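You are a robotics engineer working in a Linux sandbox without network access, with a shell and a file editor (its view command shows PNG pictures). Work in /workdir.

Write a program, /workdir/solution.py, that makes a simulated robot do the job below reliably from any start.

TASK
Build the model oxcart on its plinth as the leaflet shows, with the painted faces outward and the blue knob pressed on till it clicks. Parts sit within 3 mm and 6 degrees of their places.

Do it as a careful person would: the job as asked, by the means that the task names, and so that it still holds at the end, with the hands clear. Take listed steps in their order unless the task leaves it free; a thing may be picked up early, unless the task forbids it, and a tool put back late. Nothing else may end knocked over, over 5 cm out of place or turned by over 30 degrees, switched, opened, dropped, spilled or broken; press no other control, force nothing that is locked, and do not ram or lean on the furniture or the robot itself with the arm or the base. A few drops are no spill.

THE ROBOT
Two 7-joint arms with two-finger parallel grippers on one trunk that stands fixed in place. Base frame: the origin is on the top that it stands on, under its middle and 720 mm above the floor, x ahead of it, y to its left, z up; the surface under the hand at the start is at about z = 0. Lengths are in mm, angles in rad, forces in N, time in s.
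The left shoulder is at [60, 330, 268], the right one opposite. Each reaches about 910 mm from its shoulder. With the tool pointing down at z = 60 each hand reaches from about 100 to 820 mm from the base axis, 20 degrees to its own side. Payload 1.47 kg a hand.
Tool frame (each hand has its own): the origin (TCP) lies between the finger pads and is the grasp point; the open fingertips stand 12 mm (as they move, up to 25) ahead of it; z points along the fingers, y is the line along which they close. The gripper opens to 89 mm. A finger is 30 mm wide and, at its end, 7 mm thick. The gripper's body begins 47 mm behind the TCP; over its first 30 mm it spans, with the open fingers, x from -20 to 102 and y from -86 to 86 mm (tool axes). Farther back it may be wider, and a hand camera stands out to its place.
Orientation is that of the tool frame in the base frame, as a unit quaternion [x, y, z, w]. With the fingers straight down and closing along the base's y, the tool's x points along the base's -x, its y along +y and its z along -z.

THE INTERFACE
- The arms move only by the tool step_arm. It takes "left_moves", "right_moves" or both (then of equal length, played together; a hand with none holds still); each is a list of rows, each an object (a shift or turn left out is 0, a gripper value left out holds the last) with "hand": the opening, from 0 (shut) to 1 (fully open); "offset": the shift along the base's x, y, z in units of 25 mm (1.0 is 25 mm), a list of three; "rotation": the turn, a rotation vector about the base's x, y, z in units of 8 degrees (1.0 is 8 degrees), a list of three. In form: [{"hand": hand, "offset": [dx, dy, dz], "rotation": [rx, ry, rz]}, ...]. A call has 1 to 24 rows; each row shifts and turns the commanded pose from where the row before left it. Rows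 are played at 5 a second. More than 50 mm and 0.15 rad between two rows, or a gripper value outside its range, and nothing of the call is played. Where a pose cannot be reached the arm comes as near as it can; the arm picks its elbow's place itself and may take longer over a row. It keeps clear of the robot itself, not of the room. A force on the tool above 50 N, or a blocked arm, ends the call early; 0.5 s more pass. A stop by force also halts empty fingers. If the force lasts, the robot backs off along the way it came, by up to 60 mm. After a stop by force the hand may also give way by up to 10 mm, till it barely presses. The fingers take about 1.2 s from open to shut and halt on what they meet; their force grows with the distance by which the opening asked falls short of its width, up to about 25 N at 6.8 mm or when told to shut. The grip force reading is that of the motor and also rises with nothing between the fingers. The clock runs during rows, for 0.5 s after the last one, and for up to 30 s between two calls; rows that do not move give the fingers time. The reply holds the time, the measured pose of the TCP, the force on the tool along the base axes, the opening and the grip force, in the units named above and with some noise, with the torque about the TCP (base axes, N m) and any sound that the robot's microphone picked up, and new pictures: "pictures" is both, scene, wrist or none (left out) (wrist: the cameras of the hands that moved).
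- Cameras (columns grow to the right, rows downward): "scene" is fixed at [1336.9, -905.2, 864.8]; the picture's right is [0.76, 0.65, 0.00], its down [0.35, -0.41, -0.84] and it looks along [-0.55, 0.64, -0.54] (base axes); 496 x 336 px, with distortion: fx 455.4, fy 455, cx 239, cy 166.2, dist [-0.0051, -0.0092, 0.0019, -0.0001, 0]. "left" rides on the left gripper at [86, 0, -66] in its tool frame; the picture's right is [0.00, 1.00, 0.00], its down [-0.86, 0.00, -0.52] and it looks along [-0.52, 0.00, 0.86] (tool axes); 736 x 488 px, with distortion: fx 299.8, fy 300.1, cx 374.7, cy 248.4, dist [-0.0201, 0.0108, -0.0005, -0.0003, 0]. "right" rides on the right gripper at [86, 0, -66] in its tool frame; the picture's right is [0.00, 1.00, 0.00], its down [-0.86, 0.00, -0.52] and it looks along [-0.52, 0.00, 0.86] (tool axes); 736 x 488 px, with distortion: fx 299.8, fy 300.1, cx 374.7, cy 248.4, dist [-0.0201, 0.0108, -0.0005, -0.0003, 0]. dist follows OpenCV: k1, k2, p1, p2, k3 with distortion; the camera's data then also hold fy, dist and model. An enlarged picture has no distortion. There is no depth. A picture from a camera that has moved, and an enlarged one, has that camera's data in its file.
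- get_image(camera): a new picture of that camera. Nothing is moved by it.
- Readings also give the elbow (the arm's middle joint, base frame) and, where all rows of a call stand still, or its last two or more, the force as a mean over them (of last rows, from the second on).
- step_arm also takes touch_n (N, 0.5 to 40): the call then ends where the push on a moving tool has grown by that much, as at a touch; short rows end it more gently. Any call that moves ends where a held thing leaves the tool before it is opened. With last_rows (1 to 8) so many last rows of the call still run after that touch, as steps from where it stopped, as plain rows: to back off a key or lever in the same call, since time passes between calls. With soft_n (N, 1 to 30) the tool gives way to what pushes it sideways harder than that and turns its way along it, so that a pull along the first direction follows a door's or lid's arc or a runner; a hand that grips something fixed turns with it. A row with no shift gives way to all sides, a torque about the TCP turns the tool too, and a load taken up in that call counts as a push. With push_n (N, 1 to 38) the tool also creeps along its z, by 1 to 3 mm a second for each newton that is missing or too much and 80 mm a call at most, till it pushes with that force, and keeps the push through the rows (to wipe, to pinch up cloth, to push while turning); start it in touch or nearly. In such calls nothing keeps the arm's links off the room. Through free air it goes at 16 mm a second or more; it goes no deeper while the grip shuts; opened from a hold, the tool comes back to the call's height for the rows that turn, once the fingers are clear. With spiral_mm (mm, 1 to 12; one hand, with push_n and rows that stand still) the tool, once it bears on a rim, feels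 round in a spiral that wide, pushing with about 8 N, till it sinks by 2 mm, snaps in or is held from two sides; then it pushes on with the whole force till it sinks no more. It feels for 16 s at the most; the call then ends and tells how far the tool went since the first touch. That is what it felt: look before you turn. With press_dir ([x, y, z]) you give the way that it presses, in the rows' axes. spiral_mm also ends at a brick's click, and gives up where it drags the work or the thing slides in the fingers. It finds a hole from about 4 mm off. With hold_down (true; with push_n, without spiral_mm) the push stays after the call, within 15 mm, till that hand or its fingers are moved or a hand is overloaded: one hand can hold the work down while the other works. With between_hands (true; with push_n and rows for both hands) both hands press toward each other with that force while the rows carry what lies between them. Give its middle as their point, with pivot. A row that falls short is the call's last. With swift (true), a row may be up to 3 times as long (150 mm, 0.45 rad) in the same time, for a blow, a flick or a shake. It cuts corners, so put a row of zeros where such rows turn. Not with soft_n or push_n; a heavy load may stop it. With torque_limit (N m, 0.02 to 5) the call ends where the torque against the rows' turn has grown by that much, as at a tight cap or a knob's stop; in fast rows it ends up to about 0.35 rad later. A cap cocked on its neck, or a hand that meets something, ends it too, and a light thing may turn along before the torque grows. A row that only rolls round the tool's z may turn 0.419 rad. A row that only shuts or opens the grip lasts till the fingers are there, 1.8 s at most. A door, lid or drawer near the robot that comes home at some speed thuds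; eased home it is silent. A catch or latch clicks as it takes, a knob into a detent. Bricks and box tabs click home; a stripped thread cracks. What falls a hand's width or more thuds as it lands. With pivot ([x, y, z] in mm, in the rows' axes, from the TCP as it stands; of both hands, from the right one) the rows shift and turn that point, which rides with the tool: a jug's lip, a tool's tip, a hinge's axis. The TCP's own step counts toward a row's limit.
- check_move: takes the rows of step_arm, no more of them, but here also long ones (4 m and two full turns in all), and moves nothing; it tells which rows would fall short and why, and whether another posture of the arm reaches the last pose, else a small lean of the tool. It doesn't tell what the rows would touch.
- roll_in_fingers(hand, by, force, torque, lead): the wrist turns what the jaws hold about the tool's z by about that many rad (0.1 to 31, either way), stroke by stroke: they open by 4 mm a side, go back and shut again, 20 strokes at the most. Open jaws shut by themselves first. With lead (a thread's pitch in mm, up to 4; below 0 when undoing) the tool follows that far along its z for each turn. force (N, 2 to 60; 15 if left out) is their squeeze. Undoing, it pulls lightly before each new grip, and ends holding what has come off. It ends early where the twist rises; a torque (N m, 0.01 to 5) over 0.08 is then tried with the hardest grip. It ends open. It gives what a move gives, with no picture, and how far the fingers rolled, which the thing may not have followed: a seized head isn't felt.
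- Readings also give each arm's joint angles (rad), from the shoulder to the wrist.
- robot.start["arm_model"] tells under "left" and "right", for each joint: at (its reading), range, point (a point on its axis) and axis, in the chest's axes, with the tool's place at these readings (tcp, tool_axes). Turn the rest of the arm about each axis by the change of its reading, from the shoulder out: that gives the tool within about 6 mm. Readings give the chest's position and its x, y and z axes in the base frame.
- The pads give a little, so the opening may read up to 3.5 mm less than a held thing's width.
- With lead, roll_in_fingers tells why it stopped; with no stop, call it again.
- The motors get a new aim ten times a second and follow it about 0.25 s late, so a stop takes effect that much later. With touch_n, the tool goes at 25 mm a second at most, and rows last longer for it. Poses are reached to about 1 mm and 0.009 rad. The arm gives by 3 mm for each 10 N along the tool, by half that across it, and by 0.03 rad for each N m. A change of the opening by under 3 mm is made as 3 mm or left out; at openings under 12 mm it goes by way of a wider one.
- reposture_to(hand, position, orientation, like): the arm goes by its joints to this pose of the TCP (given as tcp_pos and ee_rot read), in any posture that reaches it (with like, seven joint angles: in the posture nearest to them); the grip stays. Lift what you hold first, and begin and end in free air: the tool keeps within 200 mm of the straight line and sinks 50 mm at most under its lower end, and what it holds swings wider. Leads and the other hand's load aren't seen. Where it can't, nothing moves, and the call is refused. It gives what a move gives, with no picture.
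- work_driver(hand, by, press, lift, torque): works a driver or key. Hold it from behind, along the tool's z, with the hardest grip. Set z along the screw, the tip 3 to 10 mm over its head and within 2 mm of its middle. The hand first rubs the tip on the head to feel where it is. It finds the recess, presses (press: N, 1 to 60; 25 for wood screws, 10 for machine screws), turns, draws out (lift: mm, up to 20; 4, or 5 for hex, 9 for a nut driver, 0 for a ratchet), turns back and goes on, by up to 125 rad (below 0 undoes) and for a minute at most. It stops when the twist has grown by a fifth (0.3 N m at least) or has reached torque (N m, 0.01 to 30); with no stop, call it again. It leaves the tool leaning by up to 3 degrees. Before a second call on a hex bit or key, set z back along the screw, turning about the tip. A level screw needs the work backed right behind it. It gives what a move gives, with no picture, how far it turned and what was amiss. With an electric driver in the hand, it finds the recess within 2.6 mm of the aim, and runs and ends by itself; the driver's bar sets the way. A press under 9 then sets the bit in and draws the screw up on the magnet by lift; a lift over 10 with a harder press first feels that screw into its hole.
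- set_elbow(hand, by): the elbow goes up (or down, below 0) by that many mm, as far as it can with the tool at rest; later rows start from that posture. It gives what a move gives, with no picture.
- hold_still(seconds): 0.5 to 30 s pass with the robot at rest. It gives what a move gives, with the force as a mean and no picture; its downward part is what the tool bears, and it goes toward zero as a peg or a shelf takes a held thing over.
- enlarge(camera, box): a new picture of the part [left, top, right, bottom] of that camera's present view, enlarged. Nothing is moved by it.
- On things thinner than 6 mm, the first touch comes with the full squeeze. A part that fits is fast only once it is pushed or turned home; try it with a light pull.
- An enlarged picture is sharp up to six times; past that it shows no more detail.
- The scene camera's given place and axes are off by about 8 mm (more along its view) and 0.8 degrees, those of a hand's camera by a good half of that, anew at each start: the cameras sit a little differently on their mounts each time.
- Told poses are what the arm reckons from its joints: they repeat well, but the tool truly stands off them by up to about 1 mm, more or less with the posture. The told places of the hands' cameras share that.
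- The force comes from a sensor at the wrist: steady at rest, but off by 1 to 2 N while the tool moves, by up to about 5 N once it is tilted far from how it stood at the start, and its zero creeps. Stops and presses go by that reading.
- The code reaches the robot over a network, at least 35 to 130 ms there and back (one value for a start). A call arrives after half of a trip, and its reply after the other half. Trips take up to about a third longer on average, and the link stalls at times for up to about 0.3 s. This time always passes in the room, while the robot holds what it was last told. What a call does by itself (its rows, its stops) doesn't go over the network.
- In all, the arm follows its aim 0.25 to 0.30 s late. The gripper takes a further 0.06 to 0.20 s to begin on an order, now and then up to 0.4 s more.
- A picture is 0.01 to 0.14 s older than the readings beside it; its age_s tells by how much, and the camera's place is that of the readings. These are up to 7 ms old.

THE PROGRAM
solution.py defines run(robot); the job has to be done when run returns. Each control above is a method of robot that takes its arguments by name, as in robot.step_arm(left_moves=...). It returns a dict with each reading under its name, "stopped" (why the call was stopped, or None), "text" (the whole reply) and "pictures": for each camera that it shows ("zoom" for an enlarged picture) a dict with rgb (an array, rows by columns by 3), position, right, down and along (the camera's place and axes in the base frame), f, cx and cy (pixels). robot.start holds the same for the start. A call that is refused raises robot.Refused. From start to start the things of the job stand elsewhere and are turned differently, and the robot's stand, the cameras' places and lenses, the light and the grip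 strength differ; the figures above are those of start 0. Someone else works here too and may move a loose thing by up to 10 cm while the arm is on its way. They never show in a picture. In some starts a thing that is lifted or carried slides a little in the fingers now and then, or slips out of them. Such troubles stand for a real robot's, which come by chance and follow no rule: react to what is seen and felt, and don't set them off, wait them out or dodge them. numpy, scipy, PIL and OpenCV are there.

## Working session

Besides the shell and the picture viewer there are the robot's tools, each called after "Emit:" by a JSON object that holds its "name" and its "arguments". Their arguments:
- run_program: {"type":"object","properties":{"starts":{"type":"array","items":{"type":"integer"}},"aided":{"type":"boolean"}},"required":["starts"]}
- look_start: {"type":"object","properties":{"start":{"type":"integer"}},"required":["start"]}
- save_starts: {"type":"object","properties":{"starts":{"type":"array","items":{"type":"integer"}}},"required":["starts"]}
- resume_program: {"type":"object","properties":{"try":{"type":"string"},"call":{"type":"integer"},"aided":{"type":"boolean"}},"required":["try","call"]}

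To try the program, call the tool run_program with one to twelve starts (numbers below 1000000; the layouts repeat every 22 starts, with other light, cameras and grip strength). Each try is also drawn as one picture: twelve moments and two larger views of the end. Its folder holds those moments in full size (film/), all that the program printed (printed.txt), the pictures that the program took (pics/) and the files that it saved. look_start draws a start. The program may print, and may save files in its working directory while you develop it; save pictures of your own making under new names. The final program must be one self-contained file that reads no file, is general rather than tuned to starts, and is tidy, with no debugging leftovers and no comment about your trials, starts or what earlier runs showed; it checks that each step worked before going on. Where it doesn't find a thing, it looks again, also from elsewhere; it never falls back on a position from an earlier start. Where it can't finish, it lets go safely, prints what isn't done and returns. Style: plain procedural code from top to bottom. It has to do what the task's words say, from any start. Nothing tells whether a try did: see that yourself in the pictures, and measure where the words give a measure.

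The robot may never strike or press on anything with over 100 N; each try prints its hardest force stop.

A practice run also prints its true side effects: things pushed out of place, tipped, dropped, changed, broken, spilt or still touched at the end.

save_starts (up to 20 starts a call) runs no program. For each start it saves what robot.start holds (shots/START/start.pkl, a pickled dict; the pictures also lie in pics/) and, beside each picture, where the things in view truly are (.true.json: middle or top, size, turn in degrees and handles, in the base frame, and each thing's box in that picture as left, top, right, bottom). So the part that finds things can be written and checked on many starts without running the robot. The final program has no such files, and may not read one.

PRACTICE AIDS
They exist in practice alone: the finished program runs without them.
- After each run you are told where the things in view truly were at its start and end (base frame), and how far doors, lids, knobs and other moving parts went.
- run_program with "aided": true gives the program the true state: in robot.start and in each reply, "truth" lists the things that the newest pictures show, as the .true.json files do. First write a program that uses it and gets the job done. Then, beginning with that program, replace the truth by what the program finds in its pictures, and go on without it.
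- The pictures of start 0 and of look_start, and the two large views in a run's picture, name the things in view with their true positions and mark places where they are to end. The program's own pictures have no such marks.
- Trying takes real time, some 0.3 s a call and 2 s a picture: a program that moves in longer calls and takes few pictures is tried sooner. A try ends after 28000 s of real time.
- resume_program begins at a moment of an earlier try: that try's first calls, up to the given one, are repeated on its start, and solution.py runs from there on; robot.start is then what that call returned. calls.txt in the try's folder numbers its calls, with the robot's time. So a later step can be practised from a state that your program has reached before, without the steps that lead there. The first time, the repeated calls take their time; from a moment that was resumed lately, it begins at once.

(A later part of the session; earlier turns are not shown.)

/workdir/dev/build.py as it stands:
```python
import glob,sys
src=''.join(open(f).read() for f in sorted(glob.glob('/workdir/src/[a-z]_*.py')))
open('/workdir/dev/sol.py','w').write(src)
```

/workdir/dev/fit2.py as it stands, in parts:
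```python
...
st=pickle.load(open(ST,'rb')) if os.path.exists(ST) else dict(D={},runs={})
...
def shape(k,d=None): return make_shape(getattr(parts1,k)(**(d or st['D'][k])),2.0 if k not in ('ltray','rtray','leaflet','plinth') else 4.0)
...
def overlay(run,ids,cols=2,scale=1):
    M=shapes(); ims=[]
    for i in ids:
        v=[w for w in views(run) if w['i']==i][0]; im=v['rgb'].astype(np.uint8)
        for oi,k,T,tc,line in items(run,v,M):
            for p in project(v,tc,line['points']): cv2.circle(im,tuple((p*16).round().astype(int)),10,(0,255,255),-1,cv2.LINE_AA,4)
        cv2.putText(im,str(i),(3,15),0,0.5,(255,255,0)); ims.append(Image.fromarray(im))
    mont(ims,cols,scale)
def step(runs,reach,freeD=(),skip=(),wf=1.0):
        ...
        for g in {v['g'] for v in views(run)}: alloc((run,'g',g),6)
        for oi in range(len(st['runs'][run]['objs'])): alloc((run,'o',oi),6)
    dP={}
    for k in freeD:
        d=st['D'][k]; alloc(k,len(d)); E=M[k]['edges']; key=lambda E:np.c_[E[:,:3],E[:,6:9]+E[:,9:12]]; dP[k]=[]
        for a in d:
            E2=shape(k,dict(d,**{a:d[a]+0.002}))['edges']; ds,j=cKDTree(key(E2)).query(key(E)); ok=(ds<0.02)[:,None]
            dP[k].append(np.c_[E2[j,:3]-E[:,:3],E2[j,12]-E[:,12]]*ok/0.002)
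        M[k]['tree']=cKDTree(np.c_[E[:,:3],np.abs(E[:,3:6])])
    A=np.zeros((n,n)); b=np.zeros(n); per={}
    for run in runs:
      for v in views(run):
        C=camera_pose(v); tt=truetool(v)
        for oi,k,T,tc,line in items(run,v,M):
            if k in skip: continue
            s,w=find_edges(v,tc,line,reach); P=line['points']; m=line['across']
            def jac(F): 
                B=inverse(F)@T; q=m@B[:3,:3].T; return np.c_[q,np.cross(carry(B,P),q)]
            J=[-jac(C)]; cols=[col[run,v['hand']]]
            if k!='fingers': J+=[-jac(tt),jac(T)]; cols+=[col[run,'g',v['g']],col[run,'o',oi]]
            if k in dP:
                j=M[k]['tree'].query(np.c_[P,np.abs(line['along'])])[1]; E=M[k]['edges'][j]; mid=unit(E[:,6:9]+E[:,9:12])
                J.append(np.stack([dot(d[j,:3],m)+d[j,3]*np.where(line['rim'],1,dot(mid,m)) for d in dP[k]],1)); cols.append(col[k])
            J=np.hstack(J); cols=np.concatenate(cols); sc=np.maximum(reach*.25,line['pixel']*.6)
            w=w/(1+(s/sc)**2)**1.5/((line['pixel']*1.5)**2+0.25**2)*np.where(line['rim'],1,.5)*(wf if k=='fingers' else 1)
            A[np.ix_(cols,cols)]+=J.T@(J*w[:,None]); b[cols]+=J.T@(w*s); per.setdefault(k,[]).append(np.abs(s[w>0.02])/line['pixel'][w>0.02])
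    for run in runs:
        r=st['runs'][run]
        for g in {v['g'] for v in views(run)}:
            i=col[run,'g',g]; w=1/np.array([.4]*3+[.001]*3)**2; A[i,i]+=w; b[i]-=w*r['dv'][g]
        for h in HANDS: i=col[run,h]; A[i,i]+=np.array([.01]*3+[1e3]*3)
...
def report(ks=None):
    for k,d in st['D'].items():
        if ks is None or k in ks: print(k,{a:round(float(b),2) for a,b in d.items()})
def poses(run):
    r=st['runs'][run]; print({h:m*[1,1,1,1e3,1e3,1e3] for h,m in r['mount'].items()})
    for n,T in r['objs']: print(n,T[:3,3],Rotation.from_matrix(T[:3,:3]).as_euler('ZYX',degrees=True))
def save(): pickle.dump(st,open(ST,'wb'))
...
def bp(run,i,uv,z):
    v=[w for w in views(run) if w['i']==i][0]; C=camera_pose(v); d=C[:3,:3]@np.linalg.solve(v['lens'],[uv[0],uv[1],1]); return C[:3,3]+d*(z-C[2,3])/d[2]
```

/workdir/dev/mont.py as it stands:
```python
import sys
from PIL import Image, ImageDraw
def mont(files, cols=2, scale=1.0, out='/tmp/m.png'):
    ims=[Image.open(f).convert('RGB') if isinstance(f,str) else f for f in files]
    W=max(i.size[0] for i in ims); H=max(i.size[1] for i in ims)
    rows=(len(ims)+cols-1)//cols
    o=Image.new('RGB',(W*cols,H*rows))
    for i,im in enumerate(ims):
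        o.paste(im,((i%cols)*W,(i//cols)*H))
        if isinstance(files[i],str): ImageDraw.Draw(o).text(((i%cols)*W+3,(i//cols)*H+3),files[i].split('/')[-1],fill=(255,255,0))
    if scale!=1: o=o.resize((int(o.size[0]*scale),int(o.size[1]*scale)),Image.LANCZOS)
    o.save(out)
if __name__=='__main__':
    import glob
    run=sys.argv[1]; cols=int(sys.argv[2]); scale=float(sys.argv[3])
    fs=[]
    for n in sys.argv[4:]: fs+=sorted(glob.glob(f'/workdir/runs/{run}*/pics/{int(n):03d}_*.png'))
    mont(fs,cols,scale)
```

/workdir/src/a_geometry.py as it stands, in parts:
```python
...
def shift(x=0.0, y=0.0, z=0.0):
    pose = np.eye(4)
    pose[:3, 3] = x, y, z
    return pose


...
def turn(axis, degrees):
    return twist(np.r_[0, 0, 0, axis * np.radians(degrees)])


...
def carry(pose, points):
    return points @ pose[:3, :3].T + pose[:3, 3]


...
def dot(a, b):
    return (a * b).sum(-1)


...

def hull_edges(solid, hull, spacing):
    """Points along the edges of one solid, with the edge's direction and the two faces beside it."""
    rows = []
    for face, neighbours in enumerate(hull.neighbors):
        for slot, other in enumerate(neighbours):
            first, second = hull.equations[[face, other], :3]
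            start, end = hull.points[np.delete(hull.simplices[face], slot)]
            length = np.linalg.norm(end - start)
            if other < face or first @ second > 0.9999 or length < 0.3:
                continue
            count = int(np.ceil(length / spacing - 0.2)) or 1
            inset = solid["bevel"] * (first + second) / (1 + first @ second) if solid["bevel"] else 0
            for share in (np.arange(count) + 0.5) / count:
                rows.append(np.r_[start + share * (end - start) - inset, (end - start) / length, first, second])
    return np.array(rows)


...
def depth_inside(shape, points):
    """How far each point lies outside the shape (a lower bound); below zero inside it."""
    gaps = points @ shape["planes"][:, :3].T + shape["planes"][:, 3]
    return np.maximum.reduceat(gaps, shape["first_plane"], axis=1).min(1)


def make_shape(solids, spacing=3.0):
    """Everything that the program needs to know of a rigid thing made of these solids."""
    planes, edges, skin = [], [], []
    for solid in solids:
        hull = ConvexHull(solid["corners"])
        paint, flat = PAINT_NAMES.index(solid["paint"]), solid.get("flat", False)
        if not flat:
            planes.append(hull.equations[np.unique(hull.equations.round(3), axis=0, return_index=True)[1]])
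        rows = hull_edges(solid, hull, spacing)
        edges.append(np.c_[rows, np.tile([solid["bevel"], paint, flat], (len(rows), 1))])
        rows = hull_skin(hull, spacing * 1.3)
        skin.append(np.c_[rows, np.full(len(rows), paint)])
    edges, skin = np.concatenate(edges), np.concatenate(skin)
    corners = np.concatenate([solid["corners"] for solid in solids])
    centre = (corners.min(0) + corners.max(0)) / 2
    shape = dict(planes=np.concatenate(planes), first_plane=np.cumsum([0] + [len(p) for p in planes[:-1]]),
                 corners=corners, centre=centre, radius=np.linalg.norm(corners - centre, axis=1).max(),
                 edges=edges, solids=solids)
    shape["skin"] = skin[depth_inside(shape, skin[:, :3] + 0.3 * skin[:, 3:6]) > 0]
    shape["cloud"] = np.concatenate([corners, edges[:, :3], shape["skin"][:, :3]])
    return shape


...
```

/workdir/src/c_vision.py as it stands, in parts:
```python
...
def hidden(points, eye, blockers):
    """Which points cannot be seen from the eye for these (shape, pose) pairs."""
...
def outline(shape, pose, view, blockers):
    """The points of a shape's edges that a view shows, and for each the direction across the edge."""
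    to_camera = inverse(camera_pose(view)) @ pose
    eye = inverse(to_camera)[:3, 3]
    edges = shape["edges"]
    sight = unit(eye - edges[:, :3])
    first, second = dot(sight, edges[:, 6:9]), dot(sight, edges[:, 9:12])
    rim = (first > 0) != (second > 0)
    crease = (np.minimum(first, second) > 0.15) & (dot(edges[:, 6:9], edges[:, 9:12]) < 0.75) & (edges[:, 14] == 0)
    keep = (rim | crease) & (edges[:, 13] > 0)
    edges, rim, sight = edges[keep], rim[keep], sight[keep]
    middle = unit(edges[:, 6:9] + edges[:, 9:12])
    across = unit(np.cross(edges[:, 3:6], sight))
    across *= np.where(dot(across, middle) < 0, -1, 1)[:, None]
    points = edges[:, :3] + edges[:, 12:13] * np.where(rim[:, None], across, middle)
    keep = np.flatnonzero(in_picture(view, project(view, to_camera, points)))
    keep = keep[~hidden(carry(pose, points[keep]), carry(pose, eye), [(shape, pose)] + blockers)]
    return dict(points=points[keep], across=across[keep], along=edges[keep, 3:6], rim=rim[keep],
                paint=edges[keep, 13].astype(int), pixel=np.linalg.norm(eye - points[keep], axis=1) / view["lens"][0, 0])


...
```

View /tmp/m.png

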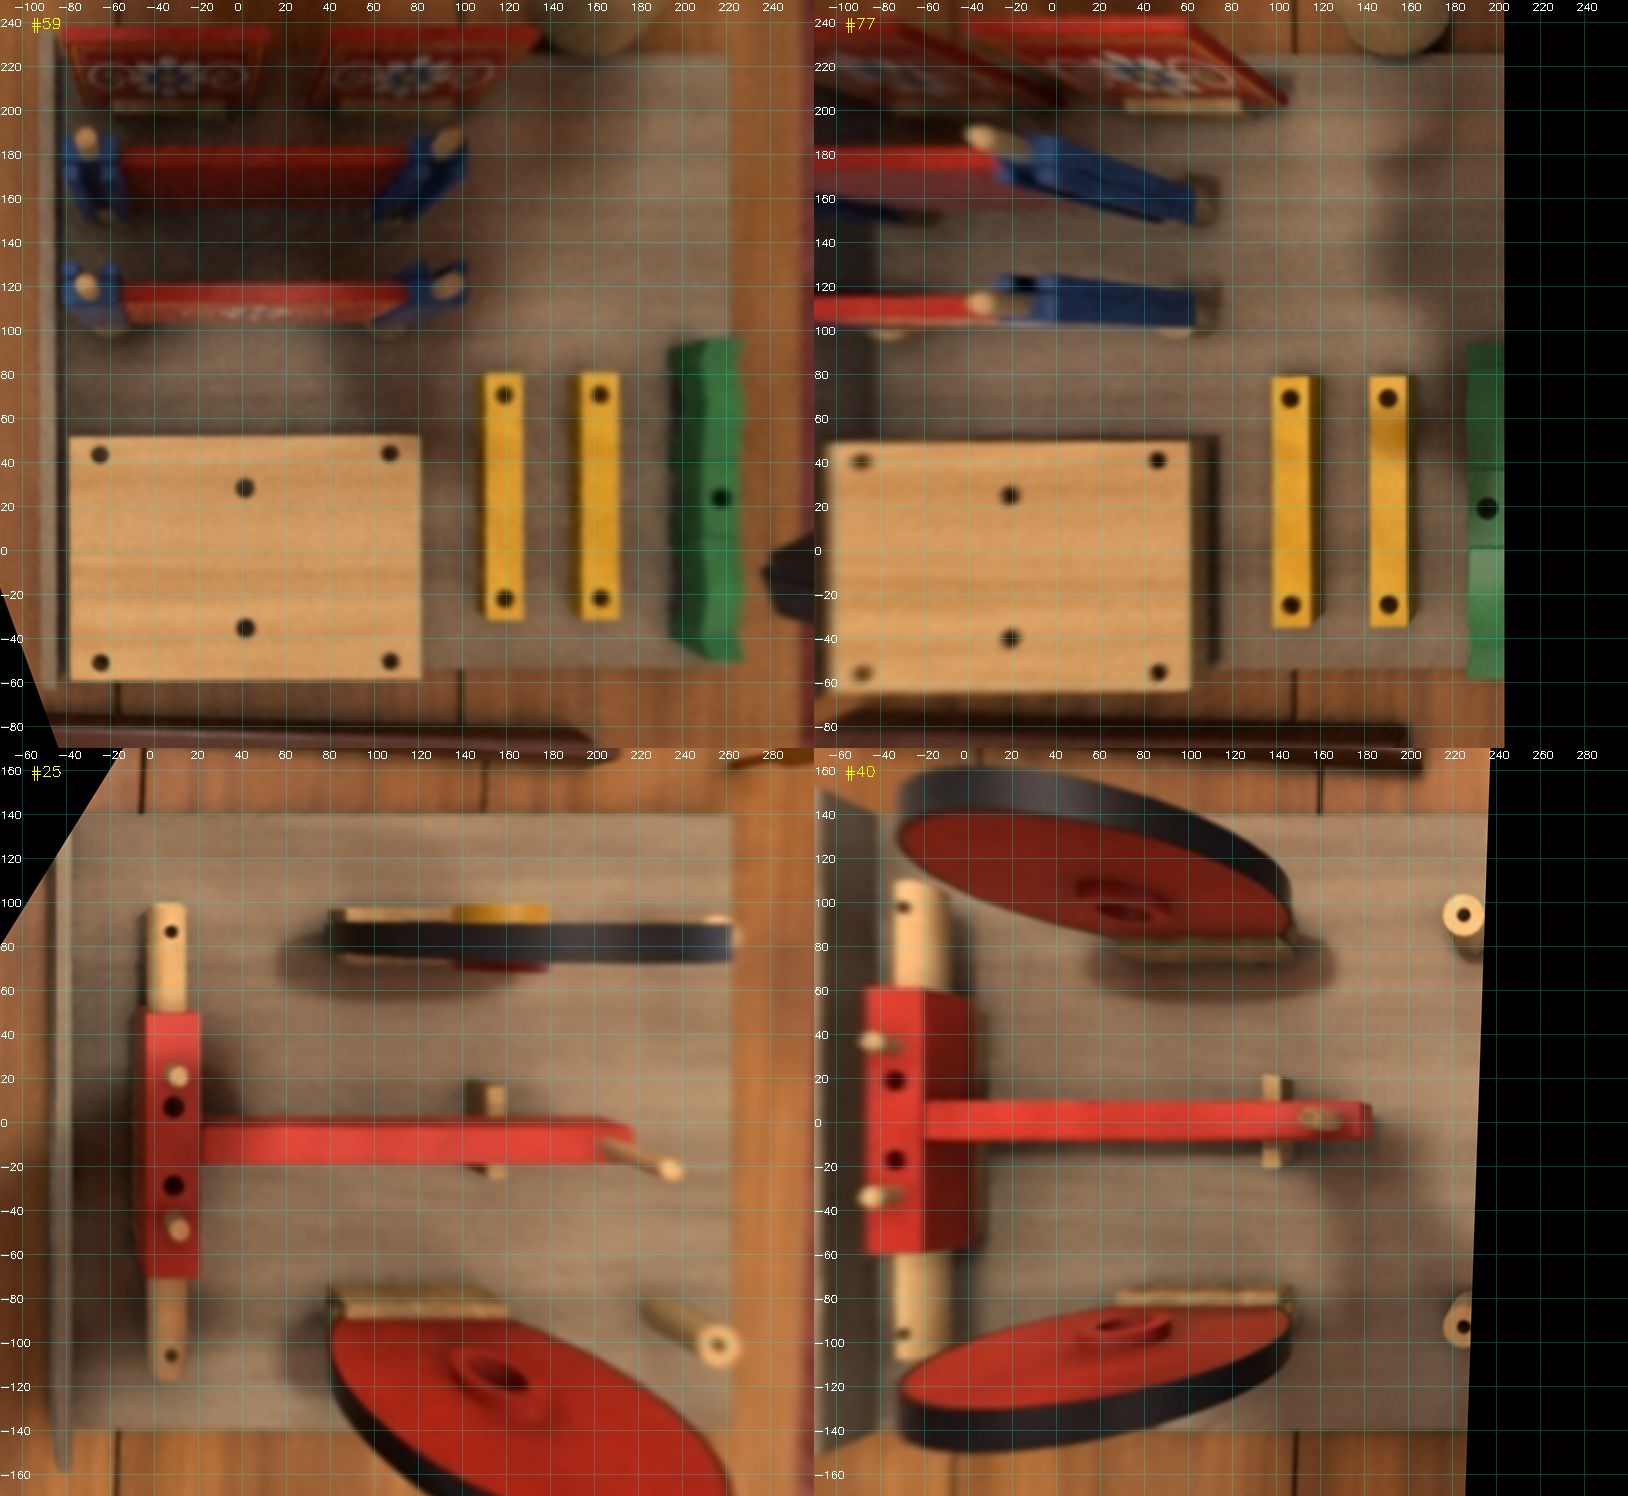

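```bash
cd /workdir/dev; cat > t4.py <<'E'
from fit2 import *
st['D']['ltray'].update(x0=-88,x1=222,y0=-53.5,y1=226.5,rx=-80,gl=25,gw=9,gh=20)
st['D']['rtray'].update(x0=-48,x1=262,y0=-140,y1=140,rx=-40,wl=35,ww=13,wh=22,sx=230,sy=85,sr=9,sz=34,tx=145,tl=4,tw=20,tz=22)
r=st['runs']['004']; r['objs']+=[['ltray',shift(447.1,161.5,0)@turn(Z,.2)],['rtray',shift(399.56,-290.96,0)@turn(Z,2.19)]]
r=st['runs']['005']; r['objs']+=[['ltray',shift(421.6,123.8,0)@turn(Z,-1.9)],['sack',shift(356,410,0)]]
# leaflet corners from picture 21 of run 004 and others
print(bp('004',21,(245,105),0),bp('004',21,(541,125),0))
print(bp('005',2,(0,0),0))
save()
overlay('005',[2,11,14,17,20,23],2,1)
E
python3 t4.py
```

```text
[278.49 166.39   0.  ] [ 251.98 -255.92    0.  ]
[ 622.38 -128.66    0.  ]
```

View /tmp/m.png

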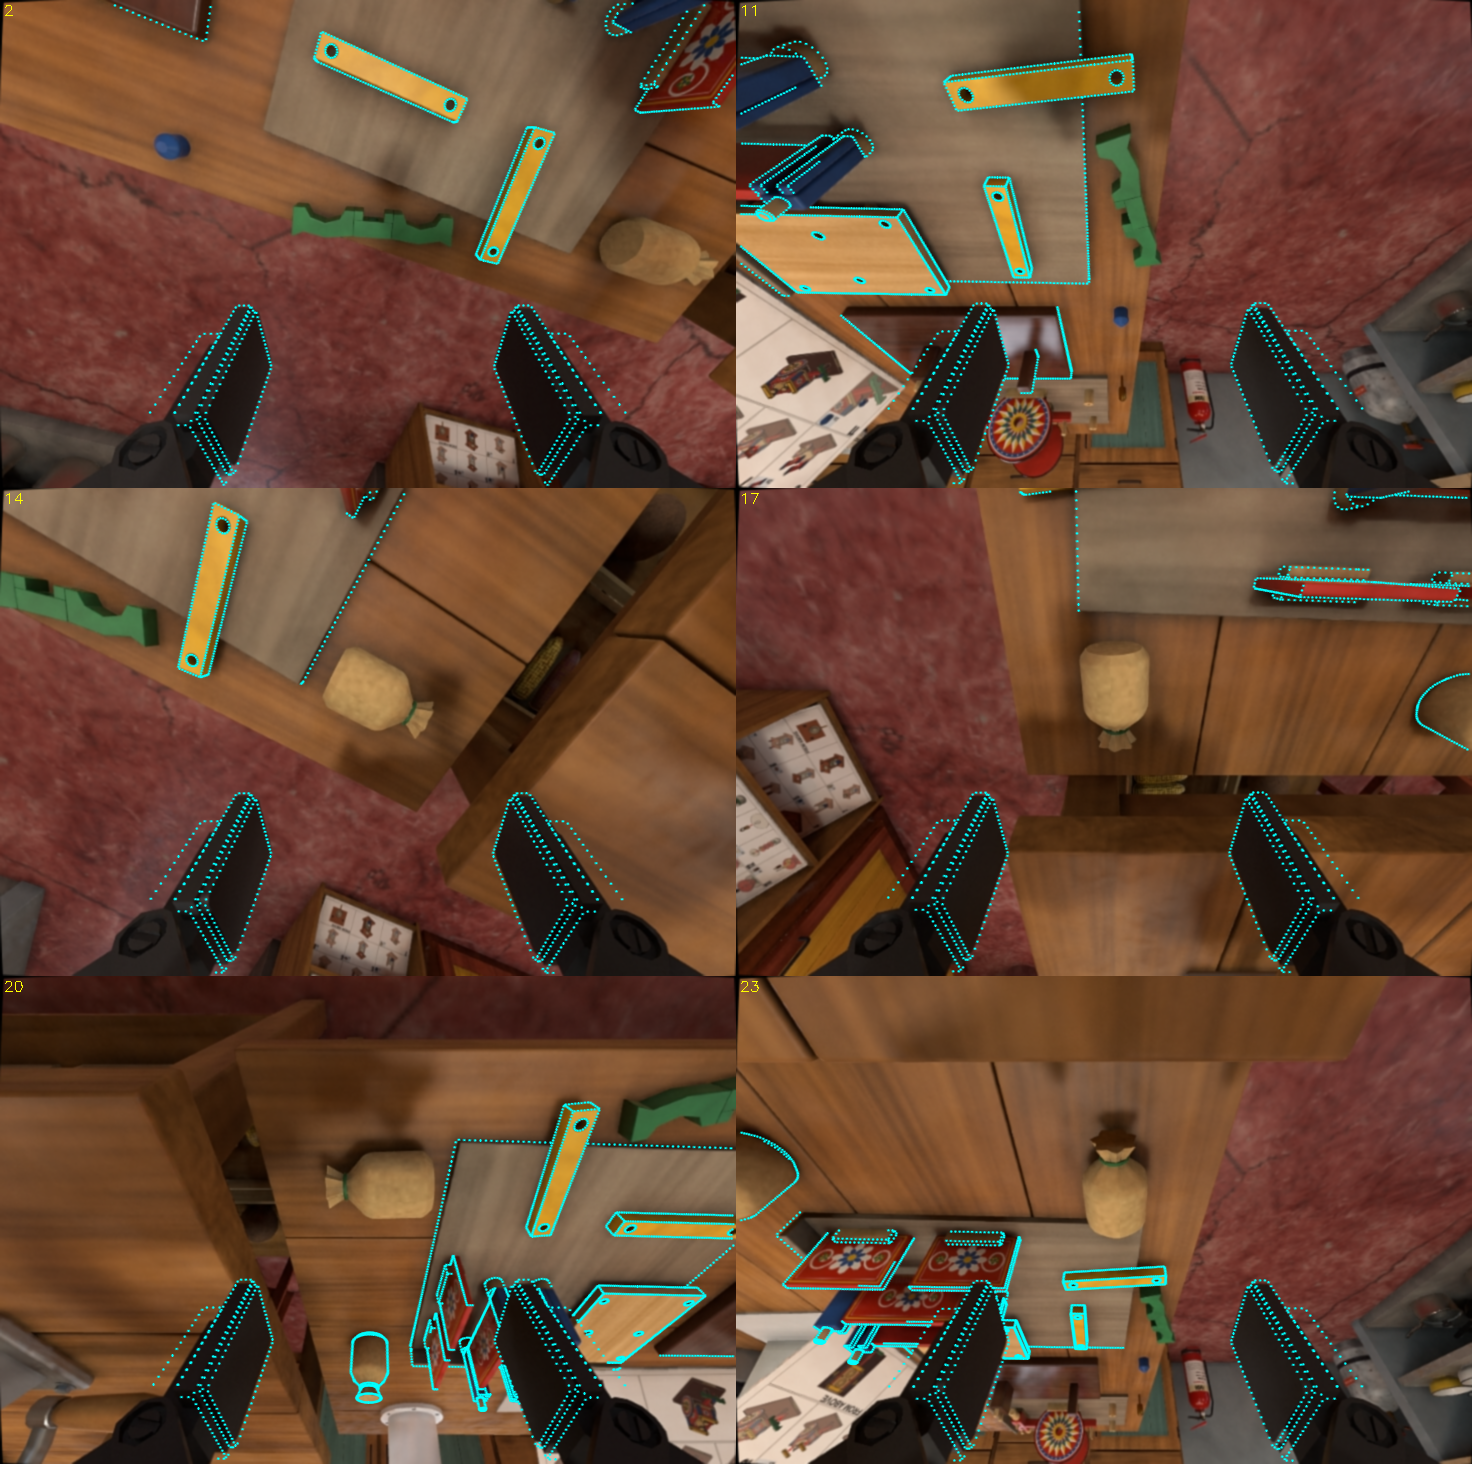

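```bash
cd /workdir/src; python3 - <<'E'
import re
s=open('a_geometry.py').read()
s=s.replace('''            inset = solid["bevel"] * (first + second) / (1 + first @ second) if solid["bevel"] else 0
''','').replace("(end - start) - inset,","(end - start),").replace("def hull_edges(solid, hull, spacing)","def hull_edges(hull, spacing)").replace("hull_edges(solid, hull, spacing)","hull_edges(hull, spacing)")
open('a_geometry.py','w').write(s)
s=open('c_vision.py').read()
s=s.replace('''    points = edges[:, :3] + edges[:, 12:13] * np.where(rim[:, None], across, middle)
''','''    rounding = np.where(rim[:, None], across, middle) - middle / np.maximum(dot(middle, edges[:, 6:9]), 0.3)[:, None]
    points = edges[:, :3] + edges[:, 12:13] * rounding
''').replace("hidden(carry(pose, points[keep]),","hidden(carry(pose, edges[keep, :3]),")
open('c_vision.py','w').write(s)
s=open('../dev/fit2.py').read()
s=s.replace("d[j,3]*np.where(line['rim'],1,dot(mid,m))","d[j,3]*(np.where(line['rim'],1,dot(mid,m))-dot(mid,m)/np.maximum(dot(mid,E[:,6:9]),.3))")
s=s.replace("M[k]['tree']=cKDTree(np.c_[E[:,:3],np.abs(E[:,3:6])])","M[k]['tree']=cKDTree(np.c_[E[:,:3],3*np.abs(E[:,3:6])])").replace("np.c_[P,np.abs(line['along'])]","np.c_[P,3*np.abs(line['along'])]")
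open('../dev/fit2.py','w').write(s)
E
cd ../dev; python3 build.py; cat > t5.py <<'E'
from fit2 import *
st['D']['fingers']['kx']=7
r=st['runs']['005']
r['objs']+=[['yoke',shift(685,167,8)@turn(Z,15)@turn(Y,90)@shift(0,0,-12)],['sack',shift(626,399,23)@turn(Z,2)@turn(X,-90)@shift(0,0,-37)]]
st['D']['leaflet'].update(W=211,H=298)
st['runs']['004']['objs']+=[['leaflet',shift(265.2,-44.8,0)@turn(Z,-3.6)@turn(Y,-30)]]
save()
overlay('004',[21,40,25,59],2,1); os.rename('/tmp/m.png','/tmp/m1.png')
overlay('005',[3,21,30,36],2,1)
E
python3 t5.py
```

```text
(no output)
```

View /tmp/m1.png

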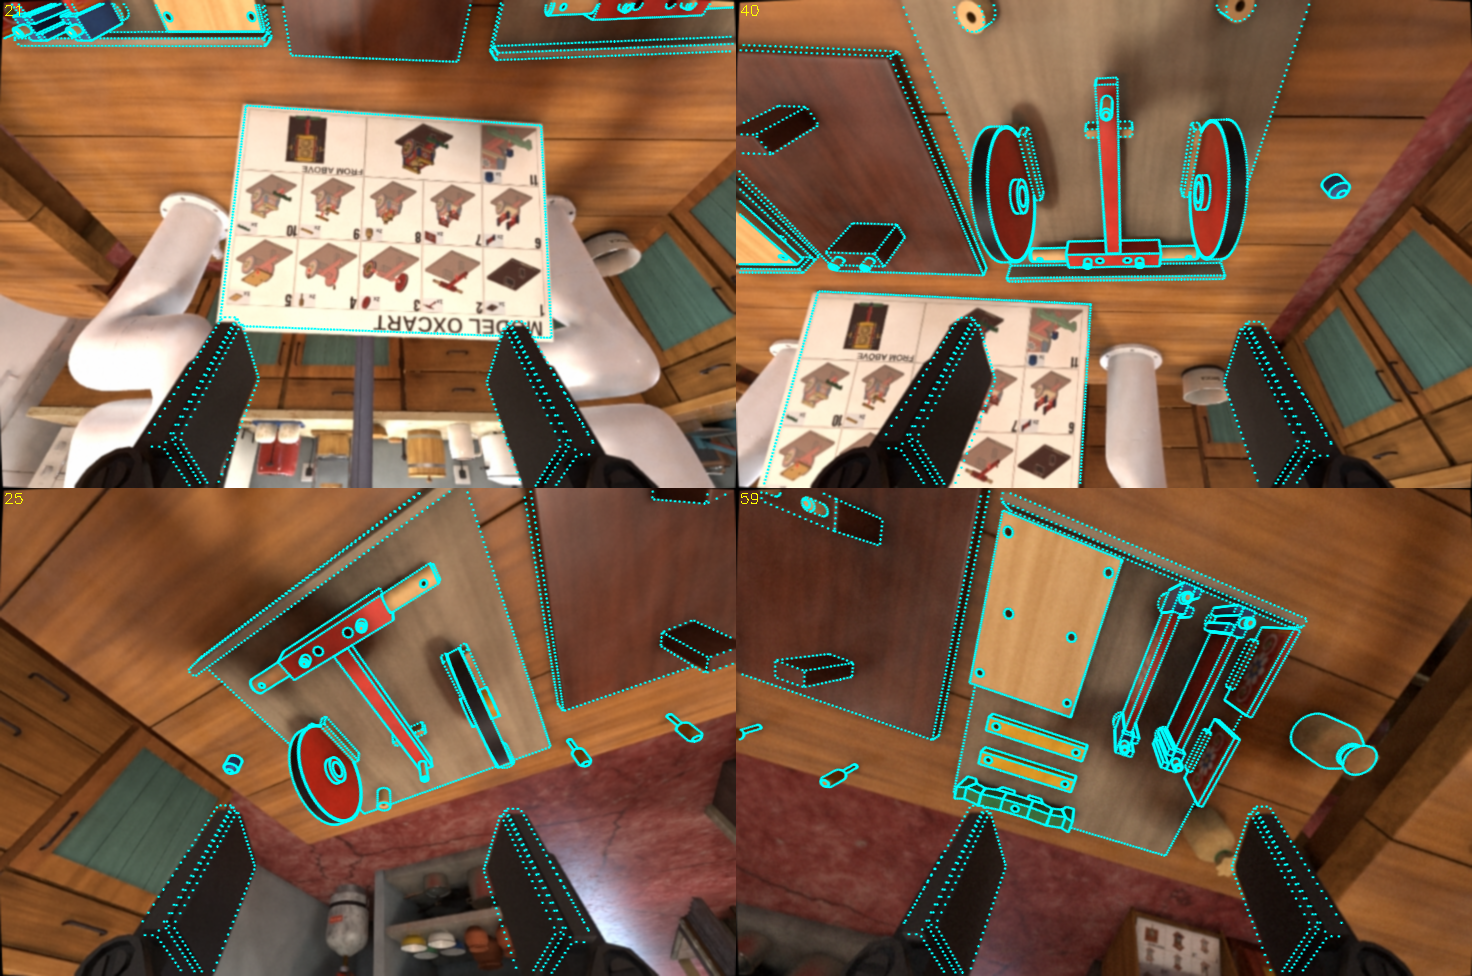

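View /tmp/m.png

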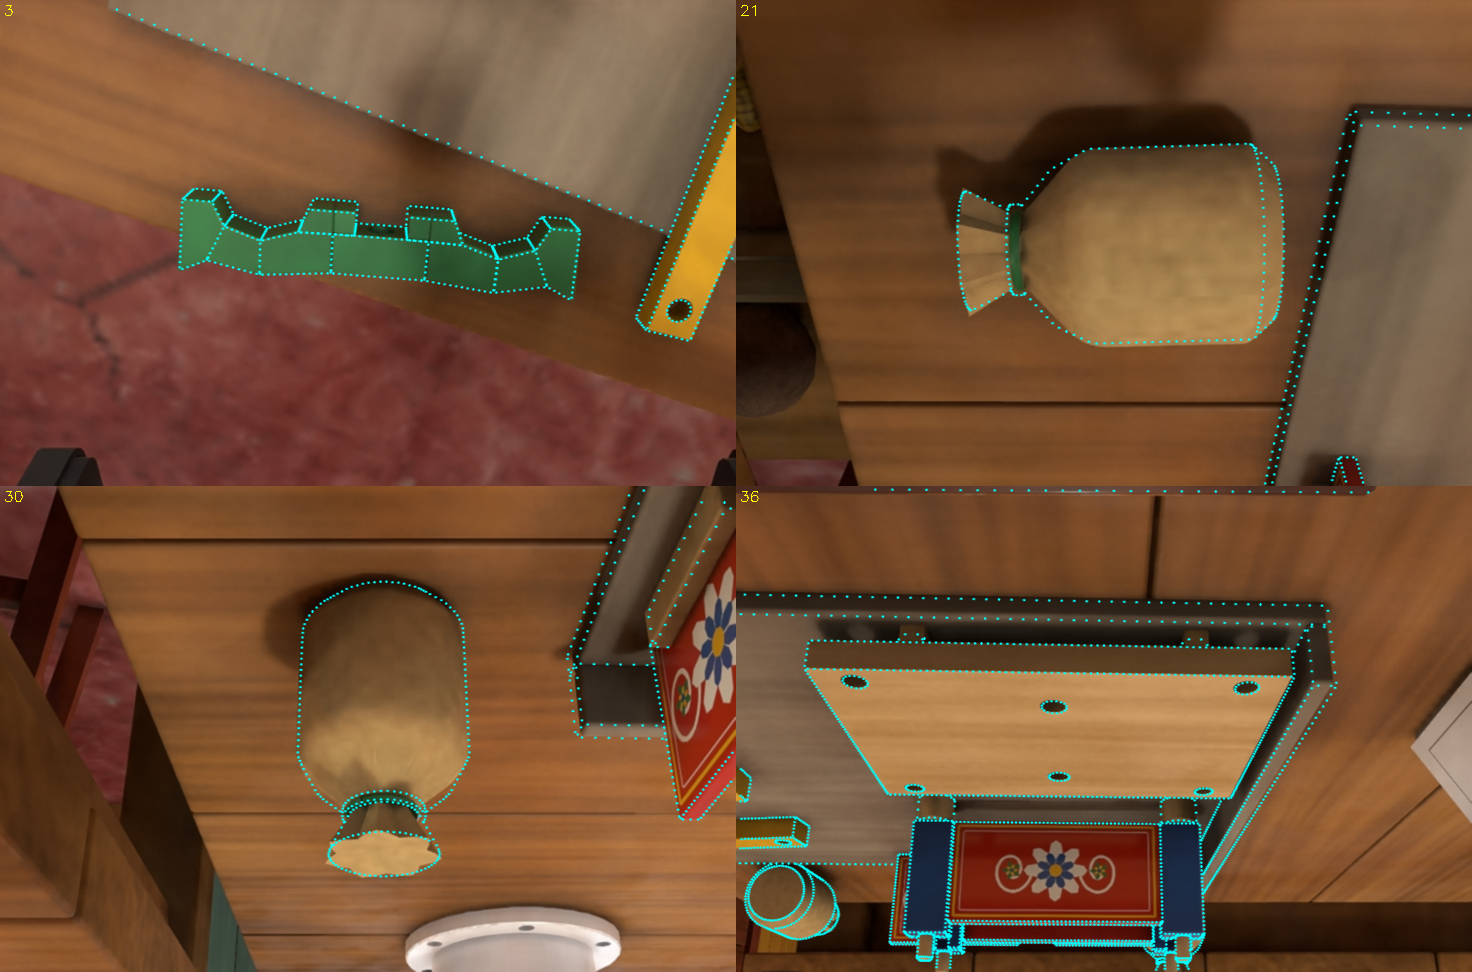

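```bash
cd /workdir/src; python3 - <<'E'
s=open('a_geometry.py').read()
s=s.replace('''    shape = dict(planes=np.concatenate(planes), first_plane=np.cumsum([0] + [len(p) for p in planes[:-1]]),
                 corners=corners, centre=centre, radius=np.linalg.norm(corners - centre, axis=1).max(),
                 edges=edges, solids=solids)
''','''    shape = dict(planes=np.concatenate(planes), first_plane=np.cumsum([0] + [len(p) for p in planes[:-1]]),
                 corners=corners, centre=centre, radius=np.linalg.norm(corners - centre, axis=1).max())
    buried = [depth_inside(shape, edges[:, :3] + 0.4 * edges[:, a:a + 3] + lean * edges[:, b:b + 3]) < 0
              for a, b, lean in ((6, 9, -0.3), (9, 6, -0.3), (6, 9, 0.4))]
    seam = (buried[0] | buried[1]) & ~buried[2] & (edges[:, 14] == 0) & (dot(edges[:, 6:9], edges[:, 9:12]) < 0.5)
    shape["edges"] = edges[~seam]
''')
open('a_geometry.py','w').write(s)
E
cd ../dev; python3 build.py; cat > t6.py <<'E'
from fit2 import *
import time
t=time.time()
R=['004','005']
step(R,2.5,['ltray','rtray','leaflet','fingers'],wf=.02); print(time.time()-t)
step(R,2,['ltray','rtray','leaflet','fingers','sack','yoke'],wf=.02)
for r in (1.5,1.2,1,1,0.8): step(R,r,list(st['D']),wf=.1)
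report(); poses('004'); poses('005'); save()
E
python3 t6.py
```

```text
2.5 {'plinth': 0.55, 'chassis': 0.37, 'wheel': 0.66, 'pin': 0.42, 'floor': 0.36, 'side': 0.5, 'bar': 0.32, 'knob': 0.43, 'yoke': 0.43, 'ltray': 0.73, 'rtray': 0.64, 'leaflet': 0.69, 'fingers': 0.59, 'gate': 0.52, 'sack': 0.6}
6.823349714279175
2 {'plinth': 0.46, 'chassis': 0.33, 'wheel': 0.49, 'pin': 0.34, 'floor': 0.29, 'side': 0.46, 'bar': 0.24, 'knob': 0.38, 'yoke': 0.33, 'ltray': 0.43, 'rtray': 0.36, 'leaflet': 0.57, 'fingers': 0.51, 'gate': 0.42, 'sack': 0.53}
1.5 {'plinth': 0.41, 'chassis': 0.34, 'wheel': 0.41, 'pin': 0.34, 'floor': 0.27, 'side': 0.44, 'bar': 0.23, 'knob': 0.38, 'yoke': 0.26, 'ltray': 0.35, 'rtray': 0.3, 'leaflet': 0.58, 'fingers': 0.78, 'gate': 0.4, 'sack': 0.44}
1.2 {'plinth': 0.33, 'chassis': 0.29, 'wheel': 0.28, 'pin': 0.29, 'floor': 0.24, 'side': 0.38, 'bar': 0.19, 'knob': 0.35, 'yoke': 0.24, 'ltray': 0.33, 'rtray': 0.27, 'leaflet': 0.56, 'fingers': 0.64, 'gate': 0.33, 'sack': 0.4}
1 {'plinth': 0.3, 'chassis': 0.28, 'wheel': 0.26, 'pin': 0.29, 'floor': 0.23, 'side': 0.36, 'bar': 0.18, 'knob': 0.34, 'yoke': 0.23, 'ltray': 0.32, 'rtray': 0.27, 'leaflet': 0.47, 'fingers': 0.55, 'gate': 0.31, 'sack': 0.36}
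1 {'plinth': 0.28, 'chassis': 0.28, 'wheel': 0.25, 'pin': 0.29, 'floor': 0.22, 'side': 0.35, 'bar': 0.18, 'knob': 0.35, 'yoke': 0.23, 'ltray': 0.31, 'rtray': 0.27, 'leaflet': 0.37, 'fingers': 0.54, 'gate': 0.3, 'sack': 0.33}
0.8 {'plinth': 0.27, 'chassis': 0.28, 'wheel': 0.25, 'pin': 0.28, 'floor': 0.22, 'side': 0.34, 'bar': 0.18, 'knob': 0.34, 'yoke': 0.22, 'ltray': 0.3, 'rtray': 0.28, 'leaflet': 0.27, 'fingers': 0.5, 'gate': 0.29, 'sack': 0.32}
plinth {'L': 129.84, 'W': 99.98, 'h': 15.43, 'b': 3.19, 'bx': -50.04, 'bl': 10.69, 'bw': 25.59, 'bz': 60.81, 'py': 16.02, 'pr': 4.09, 'pz': 72.84, 'pc': 1.66, 'qx': 82.07, 'ql': 7.67, 'qw': 11.87, 'qz': 66.3, 'qb': 1.67}
chassis {'a': 11.04, 'b': 53.85, 'z': 10.87, 'ar': 8.02, 'ae': 99.16, 'ac': 2.09, 'hy': 15.99, 'hr': 4.08, 'py': 30.02, 'pr': 4.02, 'pz': 20.57, 'pc': 1.53, 'ly': 87.09, 'lr': 2.44, 'tw': 8.05, 't0': -4.43, 't1': 10.58, 'te': 187.99, 'tb': 1.62, 'kx': 176.15, 'kr': 3.99, 'kz': 36.09, 'kc': 1.56}
wheel {'R': 54.79, 't': 5.7, 'fr': 53.57, 'ir': 14.01, 'ih': 11.55, 'orr': 13.92, 'oh': 12.53, 'br': 8.3}
pin {'r': 2.33, 's': 19.6, 'c0': 1.67, 'R': 6.37, 'c1': 3.02, 'H': 40.4, 'rt': 4.01, 'rb': 5.45}
floor {'L': 75.16, 'W': 52.14, 'h': 9.87, 'hx': 61.99, 'hy': 44.47, 'hr': 3.57, 'my': 29.99, 'mr': 3.94}
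side {'L': 52.0, 't': 3.82, 'h': 51.34, 'pe': 71.69, 'pw': 4.99, 'ph': 57.27, 'rd': 10.16, 'r0': 58.56, 'r1': 65.53, 'rh': 56.86, 'gx': 62.02, 'gr': 3.61, 'gz': 69.39, 'gc': 1.39, 'bz': -9.5, 'b': 1.29, 'rb': 1.34}
gate {'L': 38.73, 't': 3.19, 'h': 56.84, 'b': 1.76}
bar {'L': 53.9, 'W': 8.0, 'h': 11.41, 'hy': 44.47, 'hr': 3.84}
knob {'r': 9.08, 'h': 15.11, 'H': 20.59, 'rt': 4.01}
yoke {'t': 7.7, 'n': 8.91, 'nz': 7.56, 'cz': 21.58, 'c': 16.69, 'y1': 23.84, 'y2': 27.92, 'z2': 7.71, 'y3': 40.01, 'z3': 11.75, 'y4': 51.99, 'z4': 7.76, 'y5': 56.2, 'y6': 65.63, 'y7': 67.73, 'z7': 25.08, 'y8': 57.84, 'z8': 20.51, 'z9': 24.38, 'hr': 4.29}
sack {'r0': 18.93, 'z1': 6.38, 'r1': 23.97, 'z2': 43.35, 'r2': 23.95, 'z3': 48.6, 'r3': 21.12, 'z4': 60.14, 'r4': 9.44, 'rr': 9.95, 'rz': 61.58, 'H': 73.95, 'rt': 14.68, 'rn': 8.99}
fingers {'px': 14.86, 'pt': 1.59, 'bx': 15.24, 't': 12.59, 'b': 7.69, 'k': 13.85, 'kz': 12.9, 'kx': 7.5, 'h': 44.51, 'p': 2.31}
ltray {'x0': -86.69, 'x1': 223.12, 'y0': -53.99, 'y1': 226.0, 'h': 7.86, 'b': 0.7, 'rx': -79.76, 'rz': 29.42, 'railx': 45.71, 'raily': 45.23, 'sx': 3.34, 'sy': 105.69, 'sy2': 155.82, 'sr': 9.41, 'sz': 19.92, 'gx': -31.59, 'gx2': 68.4, 'gy': 203.79, 'gl': 25.12, 'gw': 9.6, 'gh': 19.68}
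rtray {'x0': -47.25, 'x1': 262.94, 'y0': -140.08, 'y1': 140.03, 'h': 7.67, 'b': 1.25, 'rx': -40.16, 'rz': 29.45, 'wx': 112.3, 'wy': 85.03, 'wl': 35.62, 'ww': 12.21, 'wh': 23.48, 'sx': 228.14, 'sy': 85.06, 'sr': 8.42, 'sz': 31.81, 'tx': 144.04, 'tl': 4.11, 'tw': 19.97, 'tz': 21.56}
leaflet {'W': 210.2, 'H': 294.92, 't': 3.98}
{'right': array([  1.67,  -3.83,   1.77,   4.67,  -7.27, -12.28]), 'left': array([-3.01, -4.76,  0.83, -1.42, -4.69, -2.98])}
plinth [472.05 -17.53  -0.08] [-1.68 -0.01  0.  ]
chassis [ 399.7  -291.16   26.66] [2.18 0.06 0.01]
wheel [ 513.86 -371.98   63.12] [-177.81   -0.      0.05]
wheel [ 507.38 -201.89   63.03] [2.13 0.   0.  ]
pin [ 664.46 -116.97    0.05] [-0.  0. -0.]
pin [678.5  -10.92   0.06] [ 0. -0. -0.]
floor [447.28 161.51  15.99] [ 0.24  0.03 -0.02]
side [449.79 266.92  20.49] [-179.75    0.01   -0.08]
side [449.6  316.42  20.59] [0.23 0.   0.22]
gate [414.3  364.45   8.01] [0.24 0.06 0.18]
gate [514.28 364.88   8.01] [0.23 0.05 0.02]
bar [561.2  187.06   8.13] [ 0.25 -0.   -0.  ]
bar [603.21 187.29   8.14] [ 0.25 -0.    0.  ]
knob [ 483.76 -517.93   -0.01] [ 0.  0. -0.]
yoke [648.16 187.46   7.97] [ 0.23 -0.    0.  ]
sack [453.77 473.97  -0.02] [-0.  0.  0.]
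ltray [446.9  160.82  -0.13] [0.28 0.03 0.01]
rtray [ 399.78 -291.13   -0.1 ] [ 2.17  0.02 -0.01]
leaflet [269.77 -44.43   3.71] [ -3.35 -30.69  -0.18]
{'right': array([  1.8,  -3.5,   1.5,   4. ,  -7. , -12.2]), 'left': array([-2.97,  0.68, -2.01,  2.63, -1.77, -1.65])}
plinth [468.92 -88.94   0.09] [-0.38 -0.    0.  ]
floor [421.72 123.8   15.85] [-1.86  0.    0.  ]
side [428.1  228.88  20.36] [178.23   0.04   0.19]
side [429.73 278.55  20.4 ] [-1.79 -0.03  0.14]
gate [396.24 327.85   7.98] [-1.87 -0.11  0.13]
gate [496.26 324.8    8.03] [-1.9  -0.    0.33]
bar [625.51 265.39   8.09] [95.66 -0.   -0.  ]
bar [578.54 143.76   8.13] [-1.86  0.   -0.  ]
ltray [421.38 123.11  -0.07] [-1.83  0.03 -0.01]
sack [355.45 410.2   -0.03] [ 0. -0. -0.]
yoke [673.3  163.76   7.83] [ 5.42 89.82 -9.92]
sack [626.67 362.    22.9 ] [  1.79   0.   -90.05]
```

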